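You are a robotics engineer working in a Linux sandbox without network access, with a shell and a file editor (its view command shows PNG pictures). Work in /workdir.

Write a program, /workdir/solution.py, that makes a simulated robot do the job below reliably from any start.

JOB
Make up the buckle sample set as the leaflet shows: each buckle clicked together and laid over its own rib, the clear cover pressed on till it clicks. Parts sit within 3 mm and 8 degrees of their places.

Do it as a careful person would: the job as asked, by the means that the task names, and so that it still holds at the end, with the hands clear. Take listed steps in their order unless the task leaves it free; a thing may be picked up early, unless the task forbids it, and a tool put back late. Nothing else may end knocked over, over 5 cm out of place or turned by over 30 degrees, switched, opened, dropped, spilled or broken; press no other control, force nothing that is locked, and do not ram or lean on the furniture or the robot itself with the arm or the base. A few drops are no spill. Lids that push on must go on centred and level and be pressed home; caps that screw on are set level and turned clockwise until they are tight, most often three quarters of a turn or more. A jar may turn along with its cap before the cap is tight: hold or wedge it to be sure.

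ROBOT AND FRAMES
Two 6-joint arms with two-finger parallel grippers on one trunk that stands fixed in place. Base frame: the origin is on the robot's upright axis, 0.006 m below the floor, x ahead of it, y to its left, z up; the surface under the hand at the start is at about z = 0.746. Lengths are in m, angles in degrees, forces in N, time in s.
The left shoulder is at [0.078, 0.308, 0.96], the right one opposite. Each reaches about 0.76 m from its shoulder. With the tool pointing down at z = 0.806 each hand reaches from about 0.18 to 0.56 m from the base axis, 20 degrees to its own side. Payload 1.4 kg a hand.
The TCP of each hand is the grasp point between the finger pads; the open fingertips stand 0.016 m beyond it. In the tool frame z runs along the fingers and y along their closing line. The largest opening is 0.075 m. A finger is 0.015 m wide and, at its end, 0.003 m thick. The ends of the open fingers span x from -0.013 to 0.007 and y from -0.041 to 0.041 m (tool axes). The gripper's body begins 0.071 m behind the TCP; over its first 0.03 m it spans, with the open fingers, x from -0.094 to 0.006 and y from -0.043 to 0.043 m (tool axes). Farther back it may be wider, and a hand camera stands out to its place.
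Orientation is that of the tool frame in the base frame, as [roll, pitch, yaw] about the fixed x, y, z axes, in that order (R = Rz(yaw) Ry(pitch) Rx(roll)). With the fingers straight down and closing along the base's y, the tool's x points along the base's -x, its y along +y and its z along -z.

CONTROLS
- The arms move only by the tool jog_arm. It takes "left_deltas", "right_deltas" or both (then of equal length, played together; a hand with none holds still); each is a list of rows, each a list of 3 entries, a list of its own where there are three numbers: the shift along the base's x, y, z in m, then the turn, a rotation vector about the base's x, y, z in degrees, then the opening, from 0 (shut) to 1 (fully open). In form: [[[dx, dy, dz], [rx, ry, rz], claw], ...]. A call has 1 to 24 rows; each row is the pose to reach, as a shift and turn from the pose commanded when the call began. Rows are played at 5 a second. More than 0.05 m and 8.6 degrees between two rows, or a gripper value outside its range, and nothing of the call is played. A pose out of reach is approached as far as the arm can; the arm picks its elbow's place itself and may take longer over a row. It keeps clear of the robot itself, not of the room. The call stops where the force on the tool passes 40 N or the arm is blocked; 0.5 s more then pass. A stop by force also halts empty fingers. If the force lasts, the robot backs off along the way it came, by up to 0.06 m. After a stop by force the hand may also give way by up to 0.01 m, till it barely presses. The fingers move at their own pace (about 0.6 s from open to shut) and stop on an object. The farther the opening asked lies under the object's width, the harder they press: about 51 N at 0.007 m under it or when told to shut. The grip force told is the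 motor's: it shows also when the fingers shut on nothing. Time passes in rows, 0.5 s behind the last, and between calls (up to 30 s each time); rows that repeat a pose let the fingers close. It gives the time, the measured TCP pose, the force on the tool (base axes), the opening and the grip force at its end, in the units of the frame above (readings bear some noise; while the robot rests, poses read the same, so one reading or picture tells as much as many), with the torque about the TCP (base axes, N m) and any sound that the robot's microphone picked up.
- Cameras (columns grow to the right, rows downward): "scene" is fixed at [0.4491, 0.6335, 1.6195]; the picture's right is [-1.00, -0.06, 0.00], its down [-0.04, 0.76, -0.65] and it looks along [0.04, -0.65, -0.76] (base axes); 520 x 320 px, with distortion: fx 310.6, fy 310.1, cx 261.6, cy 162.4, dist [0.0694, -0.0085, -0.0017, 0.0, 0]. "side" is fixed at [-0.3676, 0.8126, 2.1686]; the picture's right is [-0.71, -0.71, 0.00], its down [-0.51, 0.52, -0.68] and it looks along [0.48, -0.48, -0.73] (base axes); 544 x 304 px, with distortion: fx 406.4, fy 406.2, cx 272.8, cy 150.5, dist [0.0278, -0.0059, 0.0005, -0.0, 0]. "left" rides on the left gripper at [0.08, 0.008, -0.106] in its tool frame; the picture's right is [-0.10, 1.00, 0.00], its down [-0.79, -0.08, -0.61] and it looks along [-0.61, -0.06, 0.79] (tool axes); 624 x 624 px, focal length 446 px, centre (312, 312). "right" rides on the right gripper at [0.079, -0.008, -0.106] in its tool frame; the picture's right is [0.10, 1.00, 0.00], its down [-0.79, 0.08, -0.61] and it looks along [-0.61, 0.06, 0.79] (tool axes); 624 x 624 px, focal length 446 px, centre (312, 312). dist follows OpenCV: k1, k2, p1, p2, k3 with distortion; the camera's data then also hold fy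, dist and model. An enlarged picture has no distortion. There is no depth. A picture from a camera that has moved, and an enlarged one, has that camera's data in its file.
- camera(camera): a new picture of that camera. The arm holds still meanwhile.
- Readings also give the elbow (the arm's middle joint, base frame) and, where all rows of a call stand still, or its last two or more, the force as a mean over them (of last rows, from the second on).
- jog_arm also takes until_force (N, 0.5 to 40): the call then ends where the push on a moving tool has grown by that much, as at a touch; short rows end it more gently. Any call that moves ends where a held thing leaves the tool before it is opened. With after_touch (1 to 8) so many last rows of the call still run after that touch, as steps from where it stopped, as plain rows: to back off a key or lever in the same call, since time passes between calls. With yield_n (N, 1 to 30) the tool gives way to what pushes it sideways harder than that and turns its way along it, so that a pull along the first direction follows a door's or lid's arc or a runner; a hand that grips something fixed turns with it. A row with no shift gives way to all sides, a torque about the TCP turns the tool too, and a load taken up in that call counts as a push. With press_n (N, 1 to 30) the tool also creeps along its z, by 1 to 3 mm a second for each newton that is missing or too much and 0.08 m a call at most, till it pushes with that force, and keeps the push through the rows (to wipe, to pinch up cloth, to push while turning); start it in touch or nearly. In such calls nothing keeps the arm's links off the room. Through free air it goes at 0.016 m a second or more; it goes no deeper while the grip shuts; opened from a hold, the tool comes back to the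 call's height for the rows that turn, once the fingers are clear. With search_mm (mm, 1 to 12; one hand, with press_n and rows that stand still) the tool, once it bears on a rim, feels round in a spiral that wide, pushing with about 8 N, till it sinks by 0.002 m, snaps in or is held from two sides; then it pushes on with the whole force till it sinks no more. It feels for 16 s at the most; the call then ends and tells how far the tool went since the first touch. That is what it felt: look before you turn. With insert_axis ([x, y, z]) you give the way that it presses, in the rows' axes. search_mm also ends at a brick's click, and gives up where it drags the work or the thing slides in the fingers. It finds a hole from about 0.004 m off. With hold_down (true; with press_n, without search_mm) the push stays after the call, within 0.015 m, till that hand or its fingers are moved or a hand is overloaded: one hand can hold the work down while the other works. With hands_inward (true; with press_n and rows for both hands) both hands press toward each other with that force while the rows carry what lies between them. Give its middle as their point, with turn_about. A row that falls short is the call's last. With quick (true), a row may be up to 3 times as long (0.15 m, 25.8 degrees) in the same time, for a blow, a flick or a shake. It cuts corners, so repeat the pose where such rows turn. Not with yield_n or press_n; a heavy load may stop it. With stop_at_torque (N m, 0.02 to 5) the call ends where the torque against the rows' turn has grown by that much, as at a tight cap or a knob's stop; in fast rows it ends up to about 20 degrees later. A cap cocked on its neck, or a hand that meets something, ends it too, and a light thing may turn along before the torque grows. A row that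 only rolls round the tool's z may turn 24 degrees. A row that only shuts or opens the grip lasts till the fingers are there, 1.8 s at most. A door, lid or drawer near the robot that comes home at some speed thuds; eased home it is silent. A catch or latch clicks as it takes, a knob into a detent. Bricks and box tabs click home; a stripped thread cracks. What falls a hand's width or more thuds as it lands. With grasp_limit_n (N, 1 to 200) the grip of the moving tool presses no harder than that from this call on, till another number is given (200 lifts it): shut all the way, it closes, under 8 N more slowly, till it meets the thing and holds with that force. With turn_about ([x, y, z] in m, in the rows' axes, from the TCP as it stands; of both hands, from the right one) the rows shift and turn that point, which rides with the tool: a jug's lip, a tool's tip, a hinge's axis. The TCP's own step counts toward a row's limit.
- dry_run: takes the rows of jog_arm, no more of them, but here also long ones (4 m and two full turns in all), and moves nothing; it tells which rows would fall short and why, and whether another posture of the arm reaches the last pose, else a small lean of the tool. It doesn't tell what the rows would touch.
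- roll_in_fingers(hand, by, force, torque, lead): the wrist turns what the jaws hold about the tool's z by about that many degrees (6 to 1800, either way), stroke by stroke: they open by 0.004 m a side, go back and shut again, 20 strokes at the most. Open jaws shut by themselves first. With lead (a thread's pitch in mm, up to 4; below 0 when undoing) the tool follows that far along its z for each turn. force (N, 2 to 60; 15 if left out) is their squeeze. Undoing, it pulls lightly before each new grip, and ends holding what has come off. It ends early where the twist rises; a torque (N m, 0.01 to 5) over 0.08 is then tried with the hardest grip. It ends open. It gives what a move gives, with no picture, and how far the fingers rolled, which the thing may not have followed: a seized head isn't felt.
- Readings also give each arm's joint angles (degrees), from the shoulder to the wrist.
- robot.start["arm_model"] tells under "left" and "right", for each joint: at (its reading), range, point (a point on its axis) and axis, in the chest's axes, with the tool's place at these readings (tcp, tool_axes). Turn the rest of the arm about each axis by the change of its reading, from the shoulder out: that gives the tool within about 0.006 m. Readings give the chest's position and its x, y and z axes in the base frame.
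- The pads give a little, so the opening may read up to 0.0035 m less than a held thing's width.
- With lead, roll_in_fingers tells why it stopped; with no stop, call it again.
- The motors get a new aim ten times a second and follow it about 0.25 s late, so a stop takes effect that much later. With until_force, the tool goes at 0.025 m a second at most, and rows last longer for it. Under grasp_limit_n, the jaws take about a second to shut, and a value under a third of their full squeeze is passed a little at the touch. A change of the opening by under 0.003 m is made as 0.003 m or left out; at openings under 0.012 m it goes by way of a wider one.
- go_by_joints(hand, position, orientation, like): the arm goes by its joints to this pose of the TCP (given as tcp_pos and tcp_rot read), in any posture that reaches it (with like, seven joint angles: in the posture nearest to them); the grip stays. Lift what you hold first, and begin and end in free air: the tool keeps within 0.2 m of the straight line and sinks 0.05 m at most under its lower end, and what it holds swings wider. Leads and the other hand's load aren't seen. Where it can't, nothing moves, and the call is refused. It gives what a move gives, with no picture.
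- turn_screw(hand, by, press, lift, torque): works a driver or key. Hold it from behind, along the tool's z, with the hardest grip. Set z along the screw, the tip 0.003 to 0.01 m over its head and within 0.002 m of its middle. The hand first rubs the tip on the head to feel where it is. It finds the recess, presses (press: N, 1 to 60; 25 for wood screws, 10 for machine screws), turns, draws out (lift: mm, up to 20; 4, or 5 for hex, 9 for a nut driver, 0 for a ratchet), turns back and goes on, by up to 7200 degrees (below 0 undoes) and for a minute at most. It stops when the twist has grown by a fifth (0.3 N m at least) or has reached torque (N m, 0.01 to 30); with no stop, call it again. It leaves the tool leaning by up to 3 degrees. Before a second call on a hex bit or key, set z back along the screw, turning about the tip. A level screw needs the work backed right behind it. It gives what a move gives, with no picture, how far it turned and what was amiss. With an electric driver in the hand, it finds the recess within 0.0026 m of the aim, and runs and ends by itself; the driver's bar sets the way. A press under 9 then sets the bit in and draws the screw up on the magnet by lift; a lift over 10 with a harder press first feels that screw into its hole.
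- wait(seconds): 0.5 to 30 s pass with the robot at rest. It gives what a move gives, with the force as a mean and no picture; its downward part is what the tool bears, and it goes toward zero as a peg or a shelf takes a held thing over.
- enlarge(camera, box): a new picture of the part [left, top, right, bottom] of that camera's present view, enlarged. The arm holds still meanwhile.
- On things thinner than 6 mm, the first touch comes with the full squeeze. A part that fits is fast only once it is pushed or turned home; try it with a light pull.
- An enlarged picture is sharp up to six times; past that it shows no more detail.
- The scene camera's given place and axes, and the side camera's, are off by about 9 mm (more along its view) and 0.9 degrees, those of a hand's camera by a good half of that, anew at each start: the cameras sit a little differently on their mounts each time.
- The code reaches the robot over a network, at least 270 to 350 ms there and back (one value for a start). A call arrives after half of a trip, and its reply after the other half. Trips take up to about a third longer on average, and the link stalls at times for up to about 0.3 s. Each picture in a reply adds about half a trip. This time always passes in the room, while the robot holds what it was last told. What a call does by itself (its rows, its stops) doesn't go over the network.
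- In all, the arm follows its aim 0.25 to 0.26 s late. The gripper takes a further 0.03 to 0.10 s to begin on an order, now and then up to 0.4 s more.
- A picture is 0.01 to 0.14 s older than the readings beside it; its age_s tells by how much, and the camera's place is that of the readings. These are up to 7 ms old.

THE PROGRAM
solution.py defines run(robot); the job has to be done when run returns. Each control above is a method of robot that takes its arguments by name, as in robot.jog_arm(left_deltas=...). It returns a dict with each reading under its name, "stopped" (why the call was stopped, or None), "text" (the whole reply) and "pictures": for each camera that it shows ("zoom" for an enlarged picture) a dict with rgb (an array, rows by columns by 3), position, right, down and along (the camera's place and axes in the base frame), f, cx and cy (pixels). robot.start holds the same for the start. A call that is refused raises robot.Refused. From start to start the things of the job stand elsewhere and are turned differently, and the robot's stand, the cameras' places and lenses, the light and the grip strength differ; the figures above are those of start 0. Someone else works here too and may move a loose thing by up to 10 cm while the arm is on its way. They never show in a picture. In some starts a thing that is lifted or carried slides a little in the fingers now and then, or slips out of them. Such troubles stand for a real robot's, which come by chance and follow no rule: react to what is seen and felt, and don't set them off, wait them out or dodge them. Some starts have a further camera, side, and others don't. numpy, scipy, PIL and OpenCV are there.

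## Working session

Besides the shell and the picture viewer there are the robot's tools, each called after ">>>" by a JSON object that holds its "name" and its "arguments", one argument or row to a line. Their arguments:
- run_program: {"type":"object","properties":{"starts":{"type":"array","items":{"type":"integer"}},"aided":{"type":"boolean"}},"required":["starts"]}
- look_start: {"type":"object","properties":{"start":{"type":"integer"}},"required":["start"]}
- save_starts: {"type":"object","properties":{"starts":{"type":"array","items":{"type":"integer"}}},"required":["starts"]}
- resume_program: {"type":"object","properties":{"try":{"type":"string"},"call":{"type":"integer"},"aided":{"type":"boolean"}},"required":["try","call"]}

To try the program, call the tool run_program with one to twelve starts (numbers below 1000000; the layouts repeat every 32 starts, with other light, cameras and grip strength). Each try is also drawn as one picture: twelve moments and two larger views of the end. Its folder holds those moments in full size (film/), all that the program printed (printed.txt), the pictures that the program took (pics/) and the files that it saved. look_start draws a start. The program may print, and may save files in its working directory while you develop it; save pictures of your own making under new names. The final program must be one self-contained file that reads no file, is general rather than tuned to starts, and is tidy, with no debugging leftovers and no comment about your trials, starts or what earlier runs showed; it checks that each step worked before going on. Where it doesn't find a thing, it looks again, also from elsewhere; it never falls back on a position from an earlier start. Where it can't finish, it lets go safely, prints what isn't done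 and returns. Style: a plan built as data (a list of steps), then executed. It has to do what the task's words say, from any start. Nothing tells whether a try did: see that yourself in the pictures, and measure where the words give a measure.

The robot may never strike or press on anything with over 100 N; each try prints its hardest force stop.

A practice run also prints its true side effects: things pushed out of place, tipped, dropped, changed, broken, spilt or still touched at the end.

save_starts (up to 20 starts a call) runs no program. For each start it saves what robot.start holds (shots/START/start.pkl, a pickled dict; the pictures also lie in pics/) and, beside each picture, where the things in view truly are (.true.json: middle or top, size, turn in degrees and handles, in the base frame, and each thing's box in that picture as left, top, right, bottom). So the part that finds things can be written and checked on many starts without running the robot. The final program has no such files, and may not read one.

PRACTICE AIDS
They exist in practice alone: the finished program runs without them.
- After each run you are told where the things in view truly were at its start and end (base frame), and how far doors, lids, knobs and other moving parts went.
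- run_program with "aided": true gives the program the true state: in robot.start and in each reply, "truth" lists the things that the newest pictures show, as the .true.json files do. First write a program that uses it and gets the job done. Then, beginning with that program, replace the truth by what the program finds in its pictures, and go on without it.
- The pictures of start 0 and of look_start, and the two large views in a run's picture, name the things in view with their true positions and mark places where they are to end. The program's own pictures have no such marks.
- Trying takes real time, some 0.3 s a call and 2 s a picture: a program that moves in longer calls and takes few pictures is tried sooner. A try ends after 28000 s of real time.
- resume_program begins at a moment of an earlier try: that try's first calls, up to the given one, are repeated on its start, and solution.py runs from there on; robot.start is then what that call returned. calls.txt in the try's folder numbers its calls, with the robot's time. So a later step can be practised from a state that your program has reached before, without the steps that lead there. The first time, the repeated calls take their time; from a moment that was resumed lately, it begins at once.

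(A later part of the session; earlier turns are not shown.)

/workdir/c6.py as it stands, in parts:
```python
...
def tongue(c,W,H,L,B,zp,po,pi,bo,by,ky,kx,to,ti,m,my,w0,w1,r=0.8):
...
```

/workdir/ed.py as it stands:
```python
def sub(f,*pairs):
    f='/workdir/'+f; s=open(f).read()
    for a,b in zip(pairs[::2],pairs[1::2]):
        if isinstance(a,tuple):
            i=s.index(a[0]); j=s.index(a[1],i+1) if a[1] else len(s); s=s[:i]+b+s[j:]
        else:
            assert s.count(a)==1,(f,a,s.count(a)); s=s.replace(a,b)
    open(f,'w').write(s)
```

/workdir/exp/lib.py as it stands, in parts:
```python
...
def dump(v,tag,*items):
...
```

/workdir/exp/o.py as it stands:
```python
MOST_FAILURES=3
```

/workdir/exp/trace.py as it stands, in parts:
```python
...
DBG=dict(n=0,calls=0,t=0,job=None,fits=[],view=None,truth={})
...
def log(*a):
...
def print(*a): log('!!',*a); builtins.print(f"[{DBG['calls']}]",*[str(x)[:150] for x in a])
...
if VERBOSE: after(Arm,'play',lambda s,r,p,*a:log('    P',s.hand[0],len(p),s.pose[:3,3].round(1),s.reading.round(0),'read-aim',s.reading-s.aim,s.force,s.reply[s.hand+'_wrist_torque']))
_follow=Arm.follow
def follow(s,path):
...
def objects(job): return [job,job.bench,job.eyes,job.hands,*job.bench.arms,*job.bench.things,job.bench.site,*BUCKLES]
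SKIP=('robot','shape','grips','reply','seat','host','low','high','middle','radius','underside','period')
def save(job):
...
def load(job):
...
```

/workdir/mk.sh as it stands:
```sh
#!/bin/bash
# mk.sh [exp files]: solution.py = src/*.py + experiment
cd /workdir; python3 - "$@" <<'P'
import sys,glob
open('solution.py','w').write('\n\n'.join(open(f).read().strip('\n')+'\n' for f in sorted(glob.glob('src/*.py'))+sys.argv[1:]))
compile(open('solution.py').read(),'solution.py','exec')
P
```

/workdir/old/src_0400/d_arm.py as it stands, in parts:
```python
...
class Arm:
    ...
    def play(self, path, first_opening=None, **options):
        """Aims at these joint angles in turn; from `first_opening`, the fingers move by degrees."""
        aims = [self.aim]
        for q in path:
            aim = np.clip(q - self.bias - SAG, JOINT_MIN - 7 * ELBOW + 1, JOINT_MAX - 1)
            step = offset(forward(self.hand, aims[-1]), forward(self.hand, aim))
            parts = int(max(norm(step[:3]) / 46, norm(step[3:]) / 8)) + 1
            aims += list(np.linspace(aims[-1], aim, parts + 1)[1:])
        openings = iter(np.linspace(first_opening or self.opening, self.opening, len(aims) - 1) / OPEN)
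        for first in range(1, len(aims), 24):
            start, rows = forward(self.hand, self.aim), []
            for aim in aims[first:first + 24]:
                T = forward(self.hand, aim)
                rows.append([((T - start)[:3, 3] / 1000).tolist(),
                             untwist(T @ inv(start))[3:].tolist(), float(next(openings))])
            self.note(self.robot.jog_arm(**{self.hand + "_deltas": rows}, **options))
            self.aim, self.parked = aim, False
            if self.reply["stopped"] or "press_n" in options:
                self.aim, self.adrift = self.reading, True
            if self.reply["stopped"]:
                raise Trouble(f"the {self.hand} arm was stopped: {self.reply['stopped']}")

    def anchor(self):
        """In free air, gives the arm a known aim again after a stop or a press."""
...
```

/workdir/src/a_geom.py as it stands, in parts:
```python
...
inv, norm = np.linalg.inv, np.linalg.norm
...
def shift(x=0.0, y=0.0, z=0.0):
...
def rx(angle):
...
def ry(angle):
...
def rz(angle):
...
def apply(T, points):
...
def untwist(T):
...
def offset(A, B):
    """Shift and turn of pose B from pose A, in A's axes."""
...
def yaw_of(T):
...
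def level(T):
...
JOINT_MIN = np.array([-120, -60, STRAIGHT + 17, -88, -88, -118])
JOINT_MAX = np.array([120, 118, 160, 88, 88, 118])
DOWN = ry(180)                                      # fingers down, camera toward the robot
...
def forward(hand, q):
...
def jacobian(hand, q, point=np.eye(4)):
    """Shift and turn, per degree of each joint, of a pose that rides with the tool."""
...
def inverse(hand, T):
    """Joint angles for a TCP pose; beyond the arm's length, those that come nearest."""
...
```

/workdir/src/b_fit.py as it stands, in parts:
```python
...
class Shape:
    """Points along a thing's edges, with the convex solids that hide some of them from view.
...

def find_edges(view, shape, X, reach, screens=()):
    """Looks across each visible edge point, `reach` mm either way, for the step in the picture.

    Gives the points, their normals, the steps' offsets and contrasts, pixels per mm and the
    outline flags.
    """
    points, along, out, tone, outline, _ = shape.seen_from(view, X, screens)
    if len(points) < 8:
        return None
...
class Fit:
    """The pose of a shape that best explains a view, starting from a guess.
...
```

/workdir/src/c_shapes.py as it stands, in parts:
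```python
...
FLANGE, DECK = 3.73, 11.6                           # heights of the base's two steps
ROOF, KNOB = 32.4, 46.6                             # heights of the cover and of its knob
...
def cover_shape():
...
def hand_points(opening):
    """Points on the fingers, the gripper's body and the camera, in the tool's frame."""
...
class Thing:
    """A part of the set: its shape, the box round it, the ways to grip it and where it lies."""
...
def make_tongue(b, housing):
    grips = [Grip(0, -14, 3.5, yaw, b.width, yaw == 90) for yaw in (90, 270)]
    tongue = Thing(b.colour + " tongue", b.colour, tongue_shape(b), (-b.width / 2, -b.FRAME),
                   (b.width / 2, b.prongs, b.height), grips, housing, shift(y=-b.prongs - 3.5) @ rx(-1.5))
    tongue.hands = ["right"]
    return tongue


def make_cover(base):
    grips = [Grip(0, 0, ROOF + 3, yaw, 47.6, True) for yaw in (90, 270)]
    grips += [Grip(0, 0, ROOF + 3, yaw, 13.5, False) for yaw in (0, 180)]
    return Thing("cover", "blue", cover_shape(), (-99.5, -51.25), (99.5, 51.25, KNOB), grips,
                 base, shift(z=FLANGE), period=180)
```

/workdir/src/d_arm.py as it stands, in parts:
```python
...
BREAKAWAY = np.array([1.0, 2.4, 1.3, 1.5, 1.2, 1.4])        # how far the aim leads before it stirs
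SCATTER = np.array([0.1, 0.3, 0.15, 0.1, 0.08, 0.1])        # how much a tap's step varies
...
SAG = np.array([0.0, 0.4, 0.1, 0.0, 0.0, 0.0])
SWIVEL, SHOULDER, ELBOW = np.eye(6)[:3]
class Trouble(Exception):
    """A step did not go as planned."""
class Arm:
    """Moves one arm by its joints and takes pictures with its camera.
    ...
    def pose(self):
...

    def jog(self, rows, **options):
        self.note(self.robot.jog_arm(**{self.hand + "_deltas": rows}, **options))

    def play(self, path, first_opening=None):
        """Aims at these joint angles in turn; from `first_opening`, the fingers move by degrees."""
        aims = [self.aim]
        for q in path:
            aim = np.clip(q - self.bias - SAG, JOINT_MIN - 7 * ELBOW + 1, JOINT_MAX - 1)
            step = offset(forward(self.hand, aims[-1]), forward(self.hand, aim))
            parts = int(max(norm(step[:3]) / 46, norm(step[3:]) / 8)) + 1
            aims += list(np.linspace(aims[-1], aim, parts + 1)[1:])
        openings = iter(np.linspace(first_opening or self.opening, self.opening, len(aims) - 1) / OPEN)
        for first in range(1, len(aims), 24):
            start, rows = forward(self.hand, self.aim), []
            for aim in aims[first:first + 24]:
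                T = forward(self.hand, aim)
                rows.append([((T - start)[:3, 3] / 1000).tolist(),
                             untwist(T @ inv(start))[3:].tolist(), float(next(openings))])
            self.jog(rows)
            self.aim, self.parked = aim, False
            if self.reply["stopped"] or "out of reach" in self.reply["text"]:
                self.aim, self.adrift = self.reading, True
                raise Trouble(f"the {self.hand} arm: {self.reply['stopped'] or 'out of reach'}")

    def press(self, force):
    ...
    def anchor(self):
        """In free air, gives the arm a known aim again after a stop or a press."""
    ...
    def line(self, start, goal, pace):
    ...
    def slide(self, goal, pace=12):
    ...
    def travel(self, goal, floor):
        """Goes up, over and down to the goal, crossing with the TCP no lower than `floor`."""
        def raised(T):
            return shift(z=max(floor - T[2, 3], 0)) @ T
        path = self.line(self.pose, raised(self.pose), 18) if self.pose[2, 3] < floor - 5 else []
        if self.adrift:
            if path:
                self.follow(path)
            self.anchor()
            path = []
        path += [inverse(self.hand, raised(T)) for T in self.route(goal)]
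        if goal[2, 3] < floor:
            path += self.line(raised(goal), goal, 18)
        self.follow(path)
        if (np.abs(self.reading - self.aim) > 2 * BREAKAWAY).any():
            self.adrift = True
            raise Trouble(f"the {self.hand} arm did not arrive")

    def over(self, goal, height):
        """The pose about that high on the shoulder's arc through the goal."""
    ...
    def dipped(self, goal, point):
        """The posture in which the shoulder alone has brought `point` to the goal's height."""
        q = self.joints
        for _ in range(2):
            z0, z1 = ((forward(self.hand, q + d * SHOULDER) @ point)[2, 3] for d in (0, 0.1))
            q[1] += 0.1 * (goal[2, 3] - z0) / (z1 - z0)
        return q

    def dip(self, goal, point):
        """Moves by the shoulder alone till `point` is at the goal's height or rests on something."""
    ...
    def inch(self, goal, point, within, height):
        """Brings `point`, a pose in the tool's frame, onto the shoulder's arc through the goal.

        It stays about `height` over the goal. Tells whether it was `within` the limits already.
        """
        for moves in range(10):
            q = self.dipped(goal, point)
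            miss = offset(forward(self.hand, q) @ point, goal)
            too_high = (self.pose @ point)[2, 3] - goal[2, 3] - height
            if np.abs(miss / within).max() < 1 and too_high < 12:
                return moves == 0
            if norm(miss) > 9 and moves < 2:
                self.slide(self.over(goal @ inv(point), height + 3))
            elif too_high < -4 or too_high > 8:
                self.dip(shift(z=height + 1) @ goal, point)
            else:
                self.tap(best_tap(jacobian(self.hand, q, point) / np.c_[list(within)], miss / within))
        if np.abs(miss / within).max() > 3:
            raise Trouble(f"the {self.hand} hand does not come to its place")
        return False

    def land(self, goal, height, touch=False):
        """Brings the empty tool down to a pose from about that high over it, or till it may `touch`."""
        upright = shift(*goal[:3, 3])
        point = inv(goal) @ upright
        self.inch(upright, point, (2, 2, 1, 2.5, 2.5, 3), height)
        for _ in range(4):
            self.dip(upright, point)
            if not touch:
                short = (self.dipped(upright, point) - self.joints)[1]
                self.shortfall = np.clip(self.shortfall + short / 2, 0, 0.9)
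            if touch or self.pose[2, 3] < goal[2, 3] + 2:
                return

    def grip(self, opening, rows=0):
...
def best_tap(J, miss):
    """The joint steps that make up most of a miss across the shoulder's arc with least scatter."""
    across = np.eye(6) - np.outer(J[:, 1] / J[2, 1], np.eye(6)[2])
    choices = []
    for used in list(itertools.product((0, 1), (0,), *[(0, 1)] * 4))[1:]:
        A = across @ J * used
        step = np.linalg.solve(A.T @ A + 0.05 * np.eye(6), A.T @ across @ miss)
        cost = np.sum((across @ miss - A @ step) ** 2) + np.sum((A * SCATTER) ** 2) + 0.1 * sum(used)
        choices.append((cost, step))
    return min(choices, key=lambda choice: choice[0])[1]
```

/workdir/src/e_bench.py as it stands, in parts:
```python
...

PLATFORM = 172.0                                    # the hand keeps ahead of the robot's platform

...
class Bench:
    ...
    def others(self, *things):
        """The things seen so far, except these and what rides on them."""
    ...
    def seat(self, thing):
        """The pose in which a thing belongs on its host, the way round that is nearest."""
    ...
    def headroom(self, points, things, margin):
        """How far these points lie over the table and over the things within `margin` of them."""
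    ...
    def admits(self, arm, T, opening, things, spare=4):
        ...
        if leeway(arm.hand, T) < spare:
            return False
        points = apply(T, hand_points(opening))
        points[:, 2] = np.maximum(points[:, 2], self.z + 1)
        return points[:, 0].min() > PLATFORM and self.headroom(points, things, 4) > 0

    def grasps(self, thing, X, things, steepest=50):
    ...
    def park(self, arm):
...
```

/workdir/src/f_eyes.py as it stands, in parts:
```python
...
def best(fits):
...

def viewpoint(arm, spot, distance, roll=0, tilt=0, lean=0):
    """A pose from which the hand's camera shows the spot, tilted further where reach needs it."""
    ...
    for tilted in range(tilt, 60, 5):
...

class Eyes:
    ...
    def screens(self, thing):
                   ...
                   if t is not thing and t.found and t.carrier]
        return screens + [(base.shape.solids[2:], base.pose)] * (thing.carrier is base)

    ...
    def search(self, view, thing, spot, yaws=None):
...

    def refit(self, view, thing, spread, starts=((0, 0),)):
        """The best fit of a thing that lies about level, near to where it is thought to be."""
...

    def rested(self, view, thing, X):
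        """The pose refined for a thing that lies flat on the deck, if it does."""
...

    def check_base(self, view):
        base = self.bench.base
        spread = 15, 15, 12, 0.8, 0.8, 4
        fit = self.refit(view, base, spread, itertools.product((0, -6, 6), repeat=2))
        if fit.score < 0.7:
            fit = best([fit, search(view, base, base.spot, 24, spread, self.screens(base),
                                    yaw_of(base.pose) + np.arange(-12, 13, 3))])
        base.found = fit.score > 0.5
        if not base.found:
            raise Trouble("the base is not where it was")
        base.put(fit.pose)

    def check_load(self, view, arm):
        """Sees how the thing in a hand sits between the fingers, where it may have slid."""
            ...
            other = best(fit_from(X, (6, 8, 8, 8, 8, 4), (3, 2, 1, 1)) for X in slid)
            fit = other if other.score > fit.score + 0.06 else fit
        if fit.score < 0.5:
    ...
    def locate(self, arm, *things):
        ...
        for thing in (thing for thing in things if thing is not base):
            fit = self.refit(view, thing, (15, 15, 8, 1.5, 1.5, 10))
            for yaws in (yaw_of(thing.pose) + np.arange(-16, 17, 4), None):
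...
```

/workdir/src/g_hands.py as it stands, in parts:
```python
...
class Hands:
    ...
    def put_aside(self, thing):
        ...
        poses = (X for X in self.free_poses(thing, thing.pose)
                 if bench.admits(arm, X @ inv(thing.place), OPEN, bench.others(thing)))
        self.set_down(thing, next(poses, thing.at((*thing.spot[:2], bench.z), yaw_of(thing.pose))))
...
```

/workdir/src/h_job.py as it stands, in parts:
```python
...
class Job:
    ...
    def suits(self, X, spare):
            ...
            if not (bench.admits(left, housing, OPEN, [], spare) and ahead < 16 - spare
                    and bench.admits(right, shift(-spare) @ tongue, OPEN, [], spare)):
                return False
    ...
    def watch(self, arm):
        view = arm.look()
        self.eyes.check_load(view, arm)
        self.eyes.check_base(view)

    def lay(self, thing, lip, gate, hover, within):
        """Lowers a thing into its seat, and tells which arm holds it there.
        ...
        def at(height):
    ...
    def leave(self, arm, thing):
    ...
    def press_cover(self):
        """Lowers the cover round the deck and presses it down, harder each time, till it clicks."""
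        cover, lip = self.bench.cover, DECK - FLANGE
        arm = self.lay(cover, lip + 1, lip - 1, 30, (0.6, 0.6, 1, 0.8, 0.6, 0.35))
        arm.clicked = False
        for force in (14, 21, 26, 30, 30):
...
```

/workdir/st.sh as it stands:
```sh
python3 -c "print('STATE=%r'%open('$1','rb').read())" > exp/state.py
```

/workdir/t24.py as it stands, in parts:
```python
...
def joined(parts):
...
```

View /workdir/pics/m.png

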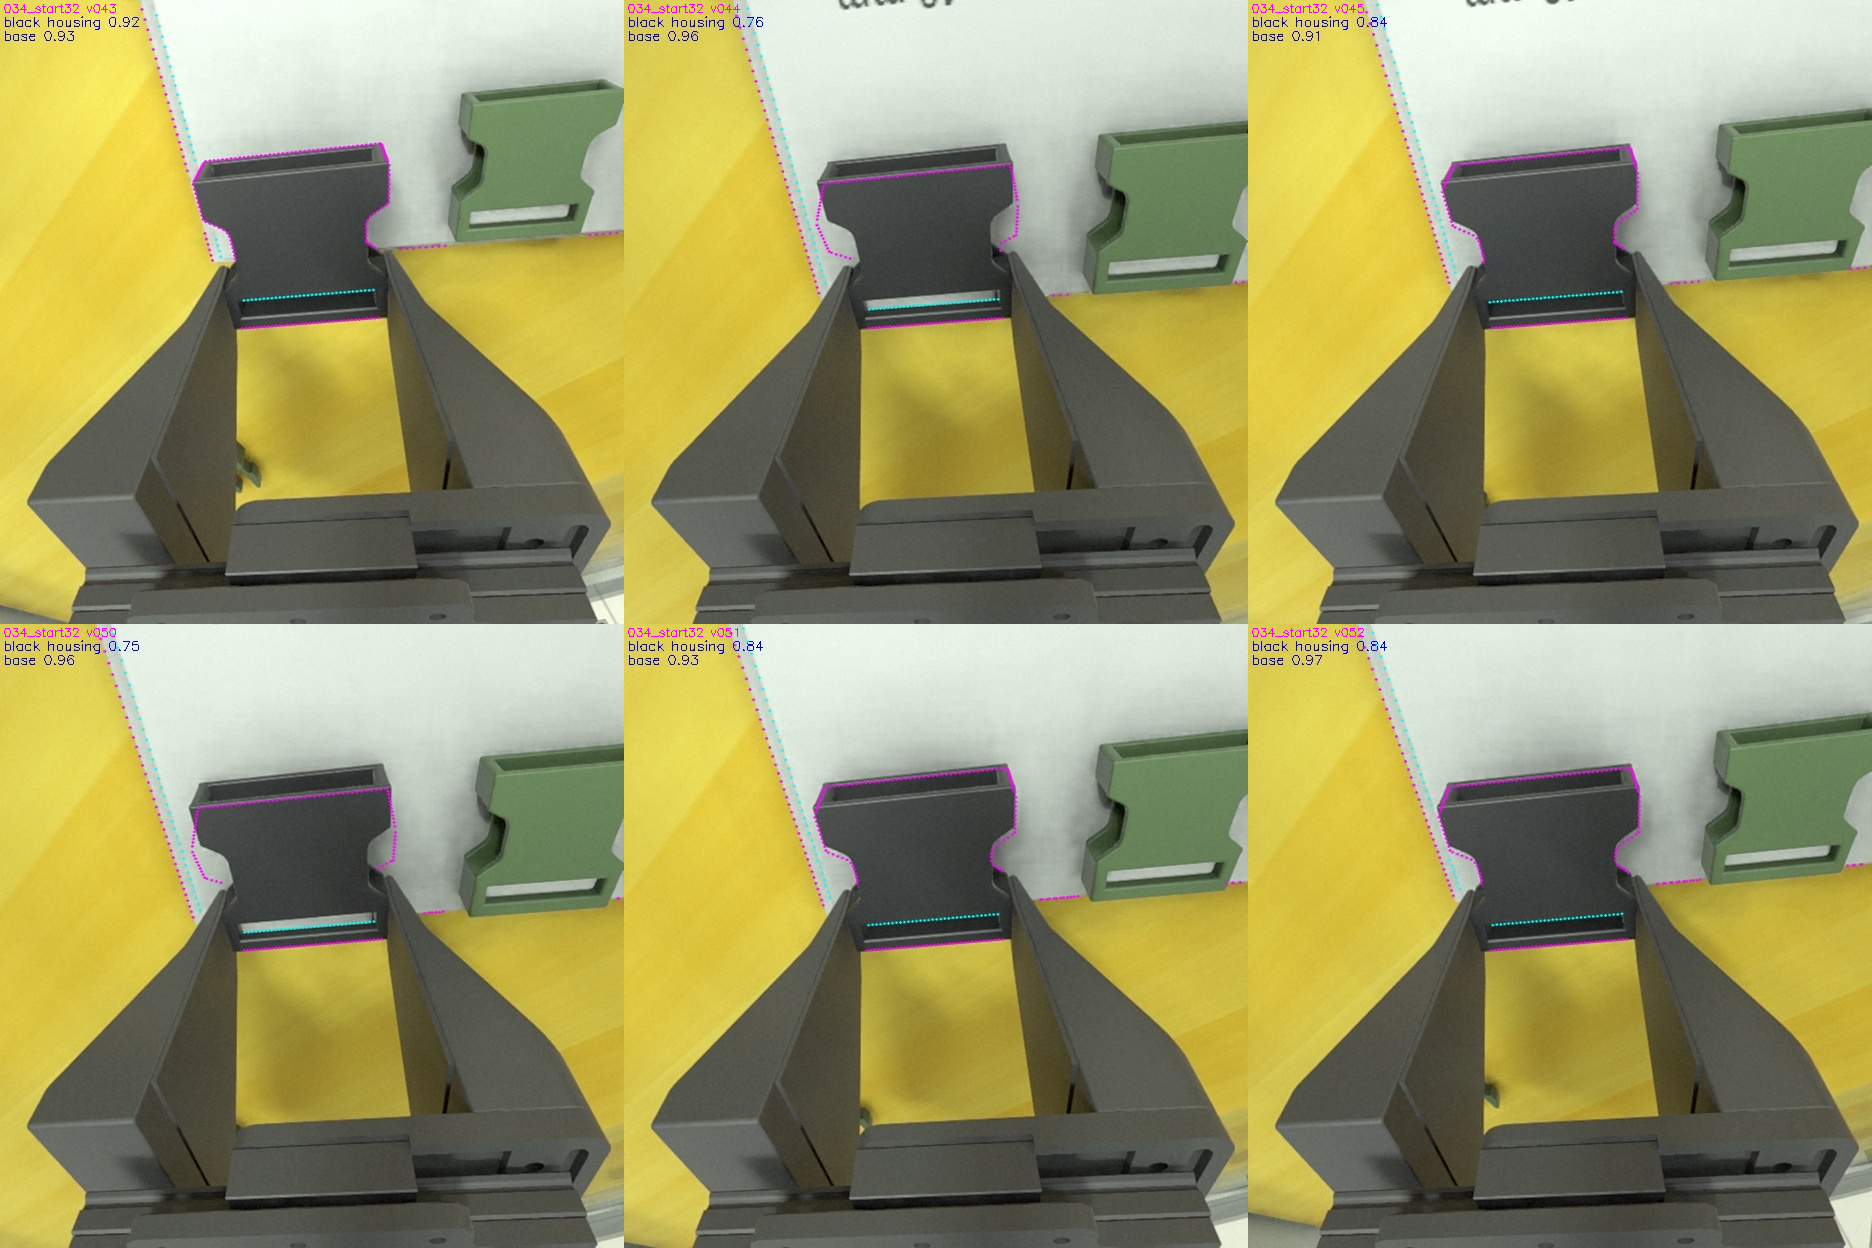

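```bash
cd /workdir && cp -r src old/src_0520 && python3 - <<'E'
from ed import sub
sub('src/b_fit.py','''def find_edges(''','''def joined(members):
    """The outlines of several shapes, each at its pose, as one shape."""
    whole = Shape(1)
    for shape, X in members:
        rows = shape.rows[shape.rows[:, 16] == 0][::2]
        rows[:, :12] = (rows[:, :12].reshape(-1, 3) @ X[:3, :3].T).reshape(-1, 12)
        rows[:, :3] += X[:3, 3]
        whole.rows = np.vstack([whole.rows, rows])
        whole.solids += [planes @ inv(X) for planes in shape.solids]
    return whole


def find_edges(''')
sub('src/f_eyes.py',
"* (thing.carrier is base)","* (thing is not base)",
('    def refit(self','    def rested'),'',
'def viewpoint(','''def refit(view, shape, X, spread, screens, starts=((0, 0),)):
    """The best fit of a shape that lies about level, near to the pose X."""
    return best(Fit(view, shape, level(X) @ shift(*start), spread, (5, 3, 2, 1, 1), screens, level(X))
                for start in starts)


def viewpoint(''',
('    def check_base(','        base.found = fit.score > 0.5'),'''    def check_base(self, view):
        """Finds the base by its edges or, under the cover, whose walls mimic them, by its buckles."""
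        base, cover = self.bench.base, self.bench.cover
        shape, screens, spread = base.shape, self.screens(base), (15, 15, 12, 0.8, 0.8, 4)
        if cover.carrier:
            shape = joined((t.shape, t.place) for t in self.bench.parts if t.carrier is base)
            screens = [(cover.shape.solids, cover.pose)]
        fit = refit(view, shape, base.pose, spread, screens, itertools.product((0, -6, 6), repeat=2))
        if fit.score < (0.5 if cover.carrier else 0.7):
            fit = best([fit, search(view, base, base.spot, 24, spread, self.screens(base),
                                    yaw_of(base.pose) + np.arange(-12, 13, 3))])
''',
"self.refit(view, thing, (15, 15, 8, 1.5, 1.5, 10))","refit(view, thing.shape, thing.pose, (15, 15, 8, 1.5, 1.5, 10), self.screens(thing))",
"fit.score + 0.06","fit.score + 0.1")
sub('src/c_shapes.py','rx(-1.5))','rx(-0.5))',
'''    return Thing("cover", "blue", cover_shape(), (-99.5, -51.25), (99.5, 51.25, KNOB), grips,
                 base, shift(z=FLANGE), period=180)''','''    cover = Thing("cover", "blue", cover_shape(), (-99.5, -51.25), (99.5, 51.25, KNOB), grips,
                  base, shift(z=FLANGE + 2.5) @ ry(-1.2), period=180)
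    cover.hands = ["right"]
    return cover''')
sub('src/d_arm.py',
'''                raise Trouble(f"the {self.hand} arm: {self.reply['stopped'] or 'out of reach'}")
''','''                break
        if self.reply["stopped"]:
            raise Trouble(self.reply["stopped"])
''',
'''        if self.adrift:
            if path:
                self.follow(path)
            self.anchor()
            path = []
''','''        if self.adrift:
            ahead = shift(15 * (self.pose[0, 3] < 330)) @ raised(self.pose)
            self.follow(path + self.line(raised(self.pose), ahead, 18))
            self.anchor()
            path = []
''',
"np.abs(self.reading - self.aim) > 2 * BREAKAWAY","np.abs(self.reading - self.aim_for(path[-1])) > 2.5 * BREAKAWAY",
"            aim = np.clip(q - self.bias - SAG, JOINT_MIN - 7 * ELBOW + 1, JOINT_MAX - 1)\n","            aim = self.aim_for(q)\n",
"    def jog(",'''    def aim_for(self, q):
        return np.clip(q - self.bias - SAG, JOINT_MIN - 7 * ELBOW + 1, JOINT_MAX - 1)

    def jog(''')
sub('src/h_job.py',
'''        self.eyes.check_load(view, arm)
        self.eyes.check_base(view)
''','''        self.eyes.check_base(view)
        self.eyes.check_load(view, arm)
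''',
'''            for _ in range(2):
                arm.dip(at(-1), thing.place)
                self.watch(arm)
                height = offset(at(0), thing.pose)[2]
                if not 3 < height < lip - 3:
''','''            for depth in (1, 3, 5):
                arm.dip(at(-depth), thing.place)
                self.watch(arm)
                height = apply(inv(at(0)) @ thing.pose, thing.underside)[:, 2].min()
                if not 1.2 < height < lip - 3:
''',
'''        for _ in range(4):
            depth = offset(tongue.host.pose, tongue.pose)[1] + b.prongs
            if depth > 4:
                return self.leave(arm, tongue)
            swing = (12 - depth) / jacobian(arm.hand, arm.joints, tongue.place)[1, 0]
            arm.follow(np.linspace(arm.joints, arm.joints + swing * SWIVEL, 8)[1:])
            self.watch(arm)
''','''
        def depth():
            return offset(tongue.host.pose, tongue.pose)[1] + b.prongs

        for goal in (12, 12, -7):
            swing = (goal - depth()) / jacobian(arm.hand, arm.joints, tongue.place)[1, 0]
            arm.follow(np.linspace(arm.joints, arm.joints + swing * SWIVEL, 8)[1:])
            self.watch(arm)
            if depth() > 4:
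                return self.leave(arm, tongue)
''',
'''        cover, lip = self.bench.cover, DECK - FLANGE
        arm = self.lay(cover, lip + 1, lip - 1, 30, (0.6, 0.6, 1, 0.8, 0.6, 0.35))
''','''        cover = self.bench.cover
        lip = DECK - cover.seat[2, 3]
        arm = self.lay(cover, lip, lip, 29, (0.9, 0.6, 1, 1.2, 0.8, 0.4))
''')
sub('exp/trace.py','_follow=Arm.follow','''_tap=Arm.tap
def tap(s,step):
    q=s.joints; th=s.threshold[(step>0).astype(int),np.arange(6)]; L=sys._getframe(1).f_locals; lead=s.aim-s.reading; _tap(s,step)
    pickle.dump(dict(call=DBG['calls'],hand=s.hand,q=q,step=step,th=th,went=s.joints-q,lead=lead,F=s.force,**{k:L.get(k) for k in('miss','within','moves','too_high')}),open('taps.pkl','ab'))
Arm.tap=tap
_follow=Arm.follow''')
E
cat > exp/e3.py <<'E'
def experiment(job):
    for arm in job.bench.arms:
        job.bench.park(arm)
    for arm in job.bench.arms[1:]:
      S=forward(arm.hand,arm.aim)
      for z in (760,790,830):
        for y in (50,-100,-300):
          out=[]
          for roll in (-110,-80,-45,0,45,80,110):
            az=np.degrees(np.arctan2(y+300,220)); R=rz(az+roll)@DOWN
            rows=[[((T-S)[:3,3]/1000).tolist(),untwist(T@inv(S))[3:].tolist(),1] for T in [shift(x,y,z)@R for x in range(340,170,-10)]]
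            t=arm.robot.r.dry_run(right_deltas=rows)['text']
            m=re.search(r'row (\d+)[^;]*body',t)
            if not out and y==50: log(t[:900])
            x=350-10*int(m[1]) if m else 0
            out.append((x,round(apply(shift(x,y,z)@R,hand_points(75))[:,0].min())))
          print(z,y,out)
E
./mk.sh exp/e3.py exp/trace.py
```

```text
(no output)
```

>>> {"name": "resume_program", "arguments": {
  "try": "034_start32",
  "call": 0
}}

```text
refused: call: 1 to 429 in that try
```

```bash
cd /workdir && ./st.sh runs/034_start32/state_0.pkl; ./mk.sh exp/state.py exp/e3.py exp/trace.py; ls runs/034_start32/state_?.pkl; head -5 runs/034_start32/calls.txt; ./st.sh runs/034_start32/state_6.pkl; ./mk.sh exp/state.py exp/e3.py exp/trace.py
```

```text
runs/034_start32/state_0.pkl
runs/034_start32/state_6.pkl
1 1.0 s go_by_joints
2 4.2 s jog_arm
3 5.2 s go_by_joints
4 9.2 s jog_arm
5 9.6 s camera
```

>>> {"name": "resume_program", "arguments": {
  "try": "034_start32",
  "call": 6
}}

```text
start 32: the program ran to its end; ended at 30 s after 63 calls; force stops 0; side effects: none; picture: runs/035_start32/film.png
truly, at the start (base frame, m): grey sample base middle [0.484, -0.043, 0.745], turned -61.0 degrees; red buckle housing middle [0.555, 0.142, 0.738], turned -71.0 degrees; green buckle housing middle [0.391, 0.226, 0.739], turned -90.0 degrees; black buckle housing middle [0.598, 0.319, 0.74], turned -51.0 degrees; red buckle tongue middle [0.55, -0.213, 0.738], turned -88.0 degrees; green buckle tongue middle [0.428, -0.211, 0.739], turned -105.0 degrees; black buckle tongue middle [0.677, -0.417, 0.74], turned -101.0 degrees; clear sample cover middle [0.657, -0.024, 0.756], turned -83.0 degrees
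truly, at the end (base frame, m): grey sample base middle [0.484, -0.043, 0.745], turned -61.0 degrees; red buckle housing middle [0.555, 0.142, 0.738], turned -71.0 degrees; green buckle housing middle [0.391, 0.226, 0.739], turned -90.0 degrees; black buckle housing middle [0.598, 0.319, 0.74], turned -51.0 degrees; red buckle tongue middle [0.55, -0.213, 0.738], turned -88.0 degrees; green buckle tongue middle [0.428, -0.211, 0.739], turned -105.0 degrees; black buckle tongue middle [0.677, -0.417, 0.74], turned -101.0 degrees; clear sample cover middle [0.657, -0.024, 0.756], turned -83.0 degrees
[6] 760 50 [(210, 145), (180, 87), (180, 83), (210, 150), (240, 170), (270, 167), (0, -102)]
[6] 760 -100 [(220, 166), (200, 121), (0, -100), (200, 126), (220, 164), (260, 168), (0, -106)]
[6] 760 -300 [(250, 171), (220, 164), (200, 129), (200, 100), (210, 139), (220, 164), (250, 171)]
[6] 790 50 [(210, 145), (180, 87), (180, 83), (210, 150), (240, 170), (270, 167), (0, -102)]
[6] 790 -100 [(220, 166), (200, 121), (0, -100), (200, 126), (220, 164), (260, 168), (0, -106)]
[6] 790 -300 [(250, 171), (220, 164), (200, 129), (200, 100), (210, 139), (220, 164), (250, 171)]
[6] 830 50 [(200, 135), (180, 87), (0, -97), (200, 140), (220, 150), (220, 117), (0, -102)]
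[6] 830 -100 [(210, 156), (190, 111), (0, -100), (190, 116), (210, 154), (220, 128), (0, -106)]
[6] 830 -300 [(220, 141), (210, 154), (200, 129), (220, 120), (200, 129), (210, 154), (220, 141)]
```

```bash
cd /workdir && python3 - <<'E'
from ed import sub
sub('src/e_bench.py','PLATFORM = 172.0                                    # the hand keeps','PLATFORM = 175.0                                    # the hand keeps',
'''        points = apply(T, hand_points(opening))
        points[:, 2] = np.maximum(points[:, 2], self.z + 1)
        return points[:, 0].min() > PLATFORM and self.headroom(points, things, 4) > 0
''','''        aim = forward(arm.hand, arm.aim_for(inverse(arm.hand, T)))
        points, aimed = (apply(X, hand_points(opening)) for X in (T, aim))
        points[:, 2] = np.maximum(points[:, 2], self.z + 1)
        return (min(points[:, 0].min() + 10, aimed[:, 0].min()) > PLATFORM + spare
                and self.headroom(points, things, 4) > 0)
''')
sub('src/g_hands.py','OPEN, bench.others(thing)))','OPEN, bench.others(thing), 10))')
sub('src/h_job.py','shift(-spare) @ tongue','tongue')
E
for s in 32 35 36 37; do grep -m1 "STEP press" runs/034_start$s/log.txt; done; cat > rs.sh <<'E'
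# rs.sh RUN CALL : dev build for resuming
cd /workdir; ./st.sh runs/$1/state_$2.pkl; ./mk.sh exp/state.py ${3:-exp/o.py} exp/trace.py
E
chmod +x rs.sh; echo 'MOST_FAILURES=2' > exp/o.py;  ./rs.sh 034_start36 303
```

```text
[358  811] STEP press the cover on cpu 51
[259  577] STEP press the cover on cpu 37
[303  682] STEP press the cover on cpu 46
[314  735] STEP press the cover on cpu 48
```

>>> {"name": "resume_program", "arguments": {
  "try": "034_start36",
  "call": 303
}}

```text
start 36: the program ran to its end; ended at 902 s after 92 calls; force stops 0; side effects: none; picture: runs/036_start36/film.png
truly, at the start (base frame, m): grey sample base middle [0.392, -0.037, 0.753], turned -61.0 degrees; red buckle housing middle [0.452, 0.118, 0.747], turned -84.0 degrees; green buckle housing middle [0.472, 0.201, 0.747], turned -126.0 degrees; black buckle housing middle [0.604, 0.3, 0.748], turned -58.0 degrees; red buckle tongue middle [0.504, -0.35, 0.747], turned -120.0 degrees; green buckle tongue middle [0.588, -0.154, 0.747], turned -75.0 degrees; black buckle tongue middle [0.562, -0.428, 0.748], turned -82.0 degrees; clear sample cover middle [0.625, 0.11, 0.764], turned 84.0 degrees
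truly, at the end (base frame, m): grey sample base middle [0.377, -0.019, 0.753], turned -145.0 degrees; red buckle housing middle [0.443, 0.007, 0.759], turned -145.0 degrees; green buckle housing middle [0.395, -0.029, 0.759], turned -145.0 degrees; black buckle housing middle [0.339, -0.071, 0.76], turned -145.0 degrees; red buckle tongue middle [0.43, 0.024, 0.759], turned -145.0 degrees; green buckle tongue middle [0.382, -0.012, 0.759], turned -145.0 degrees; black buckle tongue middle [0.327, -0.053, 0.76], turned -145.0 degrees; clear sample cover middle [0.377, -0.019, 0.768], turned -145.0 degrees
[395] The set is made up.
```

```bash
cd /workdir && cat > tp.py <<'E'
import pickle,sys,numpy as np
np.set_printoptions(precision=2,suppress=True,linewidth=200,floatmode='fixed',sign=' ')
def taps(d):
    f=open(d+'/taps.pkl','rb')
    while 1:
        try: yield pickle.load(f)
        except EOFError: return
if __name__=='__main__':
  for t in taps('runs/'+sys.argv[1]):
    if int(sys.argv[2])<=t['call']<=int(sys.argv[3]): print(t['call'],t['moves'],f"h{t['too_high']:.0f}",t['miss'].round(1).tolist(),' '.join(f"j{j+1}:{t['step'][j]:.2f}/{t['th'][j]:.1f}>{t['went'][j]:.2f}" for j in range(6) if t['step'][j] or abs(t['went'][j])>.1))
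E
cut -c1-170 runs/036_start36/log.txt; python3 tp.py 036_start36 0 999
```

```text
[303    0] STEP press the cover on cpu 1
[303    0]   choose cover ('left', 'yaw', 270, 'x', 0, 'tilt', 28, 71.6, array([560., 120.,   5.]))
[307  694]   locate l v094 cover:0.98/242 [618.1 105.1  -2.9  83.4   0.4]
[312  706]   land [-1.93  2.12 -2.75] [0.51 0.39 0.05] F [-1.6  0.5  0.8]
[313  708]    grip 47.4
[314  708]   take width 47.4 47.6
[320  724]   choose cover ('left', 'yaw', 90, 'x', 0, 'tilt', 0, 71.6, None)
[323  735]   locate l v096 cover:0.98/234 [555.7 125.4  -3.5   5.5   0.4]
[325  741]   land [-2.86  1.3  -3.75] [-0.71  0.08 -0.12] F [ 0.9 -0.8  1.9]
[326  743]    grip 47.4
[327  743]   take width 47.4 47.6
[330  755]   watch v098 ?:0.92/208 cover:0.97/132 seat[-3.91 10.96 22.62  4.33  1.01  1.69] B [ 367.3  -25.1    0.7 -145.9    0.4]
[341  779]   watch v099 ?:0.87/209 cover:0.97/115 seat[-0.48 10.49 27.12  4.57 -0.03 -0.01] B [ 366.9  -24.1    0.7 -146.     0.4]
[352  801]   watch v100 ?:0.85/209 cover:0.97/116 seat[-1.25  9.67 27.01  4.34  0.07 -0.14] B [ 367.   -24.3    0.6 -145.8    0.3]
[363  823]   watch v101 ?:0.94/207 cover:0.97/116 seat[-1.1   8.63 26.15  4.1   0.14  0.02] B [ 367.1  -24.6    0.5 -146.     0.3]
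[374  845]   watch v102 ?:0.90/211 cover:0.97/116 seat[-1.09  9.3  25.32  4.57  0.06 -0.18] B [ 367.   -24.4    0.5 -145.8    0.5]
[386  872]   watch v103 ?:0.95/212 cover:0.96/90 seat[-0.36  0.23  0.96  1.02 -0.41 -0.16] B [ 364.5  -22.6    0.4 -145.5    0.7]
[388  882]    < jog_arm ['heard: snap']
[392  893] STEP take the hands away cpu 8
[395  902] !! The set is made up.
[395  902] END real 230 cpu 8
309 0 h4 [-1.1, -4.6, 0.1, -0.6, 0.3, -0.3] j5:-1.52/2.2>-0.61
310 1 h4 [-0.7, -3.6, 0.0, -0.1, 0.1, -0.1] j5:-1.16/2.2>-0.61
332 1 h-4 [3.3, -3.2, 0.1, -2.1, -0.7, -1.8] j4:0.71/2.3>0.32 j5:-1.03/2.2>-0.50 j6:1.77/1.8>0.70
335 4 h-1 [1.0, 1.4, -0.0, -1.4, -0.1, -1.1] j4:-0.19/2.2>-0.30 j5:-0.46/2.3>-0.40 j6:1.04/1.6>0.60
336 5 h-2 [0.1, -0.4, 0.0, -1.8, 0.3, -0.5] j6:0.39/1.6>0.20
337 6 h-2 [0.2, -0.5, 0.0, -1.8, 0.3, -0.3] j3:0.00/1.6>0.12 j4:0.11/2.6>0.04 j6:0.21/1.8>0.20
338 7 h-2 [0.6, 0.3, -0.0, -1.7, 0.3, -0.1] j5:-0.12/2.3>-0.20
339 8 h-2 [-0.2, 0.1, 0.0, -1.7, 0.5, -0.1] j6:0.11/1.9>0.20
340 9 h-2 [-0.2, 0.1, 0.0, -1.7, 0.5, 0.1] j6:-0.09/1.8>-0.10
342 0 h-2 [-0.6, -0.8, 0.0, -1.7, 0.5, -0.1] j4:0.14/2.7>0.12 j5:0.22/1.5>0.00
343 1 h-2 [-0.6, -0.1, 0.0, -1.6, 0.5, -0.1] j5:0.21/1.8>0.00
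344 2 h-2 [-0.6, -0.2, 0.0, -1.6, 0.5, -0.1] j5:0.21/2.0>0.19
345 3 h-2 [0.0, -0.1, 0.0, -1.6, 0.3, -0.1] j6:0.06/1.8>0.20
346 4 h-2 [0.2, -0.3, 0.0, -1.6, 0.3, 0.1] j6:-0.15/1.7>-0.20
347 5 h-2 [0.1, -0.1, -0.0, -1.6, 0.3, -0.1] j6:0.05/1.6>0.20
348 6 h-2 [0.2, 0.0, -0.0, -1.6, 0.3, 0.1] j6:-0.14/1.7>-0.20
349 7 h-2 [0.0, -0.2, 0.0, -1.6, 0.3, -0.1] j6:0.06/1.5>0.10
350 8 h-2 [0.3, -0.1, -0.0, -1.6, 0.3, 0.0] j6:-0.05/1.6>-0.10
351 9 h-2 [0.0, -0.0, -0.0, -1.6, 0.3, -0.1] j6:0.06/1.4>0.00
353 0 h-2 [0.2, -0.0, -0.0, -1.5, 0.4, 0.1] j6:-0.08/1.6>0.00
354 1 h-2 [0.2, -0.0, -0.0, -1.5, 0.4, 0.1] j3:0.00/1.6>0.18 j6:-0.08/1.7>-0.10
355 2 h-3 [-0.1, 0.7, -0.0, -1.4, 0.4, -0.0] j4:-0.11/2.1>-0.49
356 3 h-3 [0.3, -2.4, 0.1, -2.0, 0.3, -0.0] j4:0.45/2.8>0.42
357 4 h-3 [-0.0, 0.0, -0.0, -1.5, 0.4, -0.0] j6:0.03/1.6>0.00
358 5 h-3 [0.1, -0.1, -0.0, -1.6, 0.4, -0.0] j6:0.02/1.7>0.20
359 6 h-3 [0.2, -0.1, -0.0, -1.6, 0.4, 0.2] j6:-0.18/1.7>-0.20
360 7 h-3 [0.0, -0.0, 0.0, -1.6, 0.4, -0.0] j6:0.02/1.5>0.00
361 8 h-3 [0.0, -0.0, 0.0, -1.6, 0.4, -0.0] j6:0.02/1.7>0.00
362 9 h-3 [0.1, -0.1, -0.0, -1.6, 0.4, -0.0] j3:0.00/1.6>0.11 j6:0.02/1.8>0.10
364 0 h-3 [0.1, 0.7, -0.0, -1.4, 0.3, -0.1] j3:0.00/1.6>0.10 j4:-0.12/1.8>-0.11
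365 1 h-3 [0.2, 0.6, -0.0, -1.4, 0.3, -0.1] j6:0.07/1.7>0.30
366 2 h-3 [0.3, 0.8, -0.0, -1.4, 0.3, 0.2] j4:-0.14/1.9>-0.07 j6:-0.24/1.7>-0.20
367 3 h-3 [0.2, 0.6, -0.0, -1.5, 0.3, -0.0] j5:-0.08/2.2>-0.10
368 4 h-3 [-0.2, 0.6, -0.0, -1.5, 0.4, -0.0] j4:-0.10/1.9>-0.21
369 5 h-3 [0.1, -0.6, 0.0, -1.7, 0.3, -0.1] j4:0.13/2.8>0.34 j6:0.00/1.7>0.10
370 6 h-3 [-0.0, 1.4, -0.0, -1.3, 0.4, -0.0] j4:-0.23/1.8>-0.02
371 7 h-3 [-0.1, 1.1, -0.0, -1.3, 0.4, -0.0] j4:-0.19/2.1>-0.33
372 8 h-4 [-0.0, -0.4, 0.0, -1.7, 0.4, 0.0] j5:0.08/2.0>0.10
373 9 h-4 [0.3, -0.2, -0.0, -1.6, 0.3, 0.0] j6:-0.05/1.7>-0.10
375 0 h-4 [0.1, -0.4, 0.0, -2.0, 0.4, 0.1] j3:-2.50/1.6>-0.30 j4:2.02/2.6>0.22
376 1 h-2 [0.3, -0.5, 0.0, -1.9, 0.5, 0.0] j3:-2.32/1.9>-0.04 j4:1.88/2.8>0.65
377 2 h-2 [-0.4, 2.9, -0.0, -1.2, 0.6, 0.0] j3:-0.68/2.1>-0.17
378 3 h-1 [-0.3, 2.4, -0.0, -1.3, 0.6, 0.0] j3:-0.56/2.4>-0.51
379 4 h1 [0.1, 0.3, -0.0, -1.5, 0.4, 0.1] j4:0.00/1.9>0.11 j6:-0.09/1.7>-0.10
380 5 h1 [-0.1, 0.9, -0.0, -1.4, 0.5, -0.0] j4:-0.16/1.9>0.01
381 6 h1 [-0.1, 1.0, -0.0, -1.4, 0.4, -0.1] j4:-0.17/2.2>-0.22
382 7 h1 [0.2, -0.2, -0.0, -1.6, 0.4, -0.1] j6:0.09/1.5>0.00
383 8 h1 [0.2, -0.2, -0.0, -1.6, 0.4, -0.1] j6:0.09/1.7>0.19
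384 9 h1 [0.5, -0.2, -0.0, -1.6, 0.4, 0.0] j6:-0.10/1.7>-0.20
```

```bash
cd /workdir && python3 - <<'E'
from ed import sub
sub('src/d_arm.py',
('        for moves in range(10):','        if np.abs(miss / within).max() > 3:'),
'''        for moves in range(12):
            q = self.dipped(goal, point)
            miss = offset(forward(self.hand, q) @ point, goal)
            too_high = (self.pose @ point)[2, 3] - goal[2, 3] - height
            if np.abs(miss / within).max() < 1 and too_high < 12:
                return moves == 0
            step = best_tap(jacobian(self.hand, q, point) / np.c_[list(within)], miss / within)
            if np.abs(step).max() > 1.4 and moves % 3 == 0:
                self.slide(self.over(goal @ inv(point), height + 3))
            elif too_high < -4 or too_high > 8:
                self.dip(shift(z=height + 1 + (moves if too_high < 0 else 0)) @ goal, point)
            else:
                self.tap(step)
''',
'''            if touch or self.pose[2, 3] < goal[2, 3] + 2:''','''            if self.pose[2, 3] < goal[2, 3] + (4.5 if touch else 2):''',
'''        cost = np.sum((across @ miss - A @ step) ** 2) + np.sum((A * SCATTER) ** 2) + 0.1 * sum(used)
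        choices.append((cost, step))
''','''        rest = np.abs(across @ miss - A @ step)
        cost = rest @ rest + np.sum((A * SCATTER) ** 2) + 0.1 * sum(used)
        choices.append((cost + 30 * max(rest.max() - 0.8, 0), step))
''')
sub('exp/trace.py',"SKIP=('robot',","SKIP=('hands','robot',")
E
c(){ grep -B$3 -A$4 -m1 "$2" runs/034_start$1/log.txt | cut -c1-170; echo; }; c 34 "missed" 6 22; c 36 "missed" 5 8;  c 36 "left the tool" 6 14
```

```text
[ 58  142] STEP lay the red housing over its rib cpu 16
[ 58  142]   choose red housing ('left', 'yaw', 90, 'x', 0, 'tilt', 34, 58.0, array([ 486.,  104., -135.]))
[ 61  153]   locate l v028 red housing:1.00/112 [602.2  59.3  -1.8 -85.3   0.3]
[ 63  159]   land [-2.23  1.27 -0.57] [-0.01  0.74  0.28] F [-2.8  2.2  0. ]
[ 64  161]    grip 0.0
[ 64  161]   take width 0.0 34
lay the red housing over its rib: the fingers missed the red housing
[ 64  161] STEP let go safely cpu 16
[ 66  165] STEP lay the red housing over its rib cpu 16
[ 66  165]   choose red housing ('left', 'yaw', 90, 'x', 0, 'tilt', 34, 58.0, array([ 486.,  104., -135.]))
[ 69  167]     search v030 red housing [582.  24. 748.] 1.0 39
[ 69  167]     search v030 red tongue [582.  24. 748.] 1.0 39
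[ 69  167]   spot v030 missing ['red housing']
[ 69  167]   locate l v030 red housing:1.00/39 red tongue:1.00/39 [602.2  59.3  -1.8 -85.3   0.3]
[ 69  167]   take width 75.0 34
lay the red housing over its rib: the red housing is not where it was
[ 69  167] STEP let go safely cpu 18
[ 71  174] STEP find the parts cpu 18
[ 75  181]     search v032 red housing [562.  20. 748.] 0.89 139
[ 75  181]     search v032 red tongue [562.  20. 748.] 0.4 192
[ 75  181]   spot v032 missing []
[ 75  181]     base [ 366.1   -3.    -0.4 -134.8    0.2]
[ 75  181]     red housing [561.3  18.3   0.5 -85.8   0.3]
[ 75  181]     green housing [ 409.9  185.2    0.4 -120.8    0.4]
[ 75  181]     black housing [ 548.8  309.5    2.1 -108.2    0.2]
[ 75  181]     red tongue [ 481.8 -388.4   -0.5 -102.1    0.5]
[ 75  181]     green tongue [ 467.1 -278.3   -0.7  -67.3    0.4]
[ 75  181]     black tongue [ 686.5 -350.    -0.2 -109.3    0.6]
[ 75  181]     cover [ 653.7 -141.3   -0.5   94.2    0.6]

[114  256]   choose black housing ('left', 'yaw', 90, 'x', 0, 'tilt', 20, 73.0, array([ 422.,  137., -133.]))
[116  259]   locate l v044 black housing:0.99/207 [598.5 296.9  -3.9 -58.9   1. ]
[121  271]   land [-1.5   1.59  0.97] [ 0.1   0.4  -0.13] F [0.  0.3 0.3]
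[122  273]    grip 0.0
[122  273]   take width 0.0 49
lay the black housing over its rib: the fingers missed the black housing
[122  273] STEP let go safely cpu 19
[124  278] STEP lay the black housing over its rib cpu 19
[124  278]   choose black housing ('left', 'yaw', 90, 'x', 0, 'tilt', 20, 73.0, array([ 422.,  137., -133.]))
[127  280]     search v046 black housing [674. 332. 739.] 0.99 186
[127  280]     search v046 black tongue [674. 332. 739.] 0.41 261
[127  280]   spot v046 missing []
[127  280]   locate l v046 black housing:0.99/186 black tongue:0.49/222 [675.5 332.7  -3.6 -60.7   0.8]
[127  280]   take width 75.0 49

[ 39   77] STEP draw the base near cpu 11
[ 39   77]   choose base ('left', 'yaw', 90, 'x', -9, 'tilt', 0, 55.3, None)
[ 42   95]   locate l v023 base:0.96/393 [381.5 -40.5  -1.5 -61.5   0.2]
[ 46  106]   land [-0.21  1.07 -0.79] [0.07 0.11 0.01] F [ 0.9 -0.8 -0.8]
[ 47  108]    grip 31.0
[ 48  108]   take width 31.0 31.3
[ 49  113]    < jog_arm ['stopped in row 14 (left hand): the held thing left the tool; the commanded pose is now the measured one']
draw the base near: the left arm: stopped in row 14 (left hand): the held thing left the tool; the commanded pose is now the measured one
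[ 49  113] STEP let go safely cpu 12
[ 50  115]    grip 0.0
[ 52  119] STEP find the base cpu 12
[ 57  127]     search v026 base [362. -28. 739.] 0.91 504
[ 57  127]   spot v026 missing []
[ 57  127]     base [365.2 -31.5  -1.6 -94.3   1.4]
[ 57  127] STEP draw the base near cpu 13
[ 57  127]   choose base ('left', 'yaw', 0, 'x', -9, 'tilt', 0, 28.7, None)
[ 60  137]   locate l v027 base:0.86/390 [366.  -30.3   0.5 -95.5   0.2]
[ 63  146]   land [0.82 0.86 0.45] [ 0.04 -0.28 -0.17] F [-0.5 -1.4  0.1]
[ 64  148]    grip 4.3
[ 65  148]   take width 4.3 4.7
[ 71  162]   locate l v029 base:0.71/356 [ 345.5   -6.3    0.6 -134.7    0.1]
```

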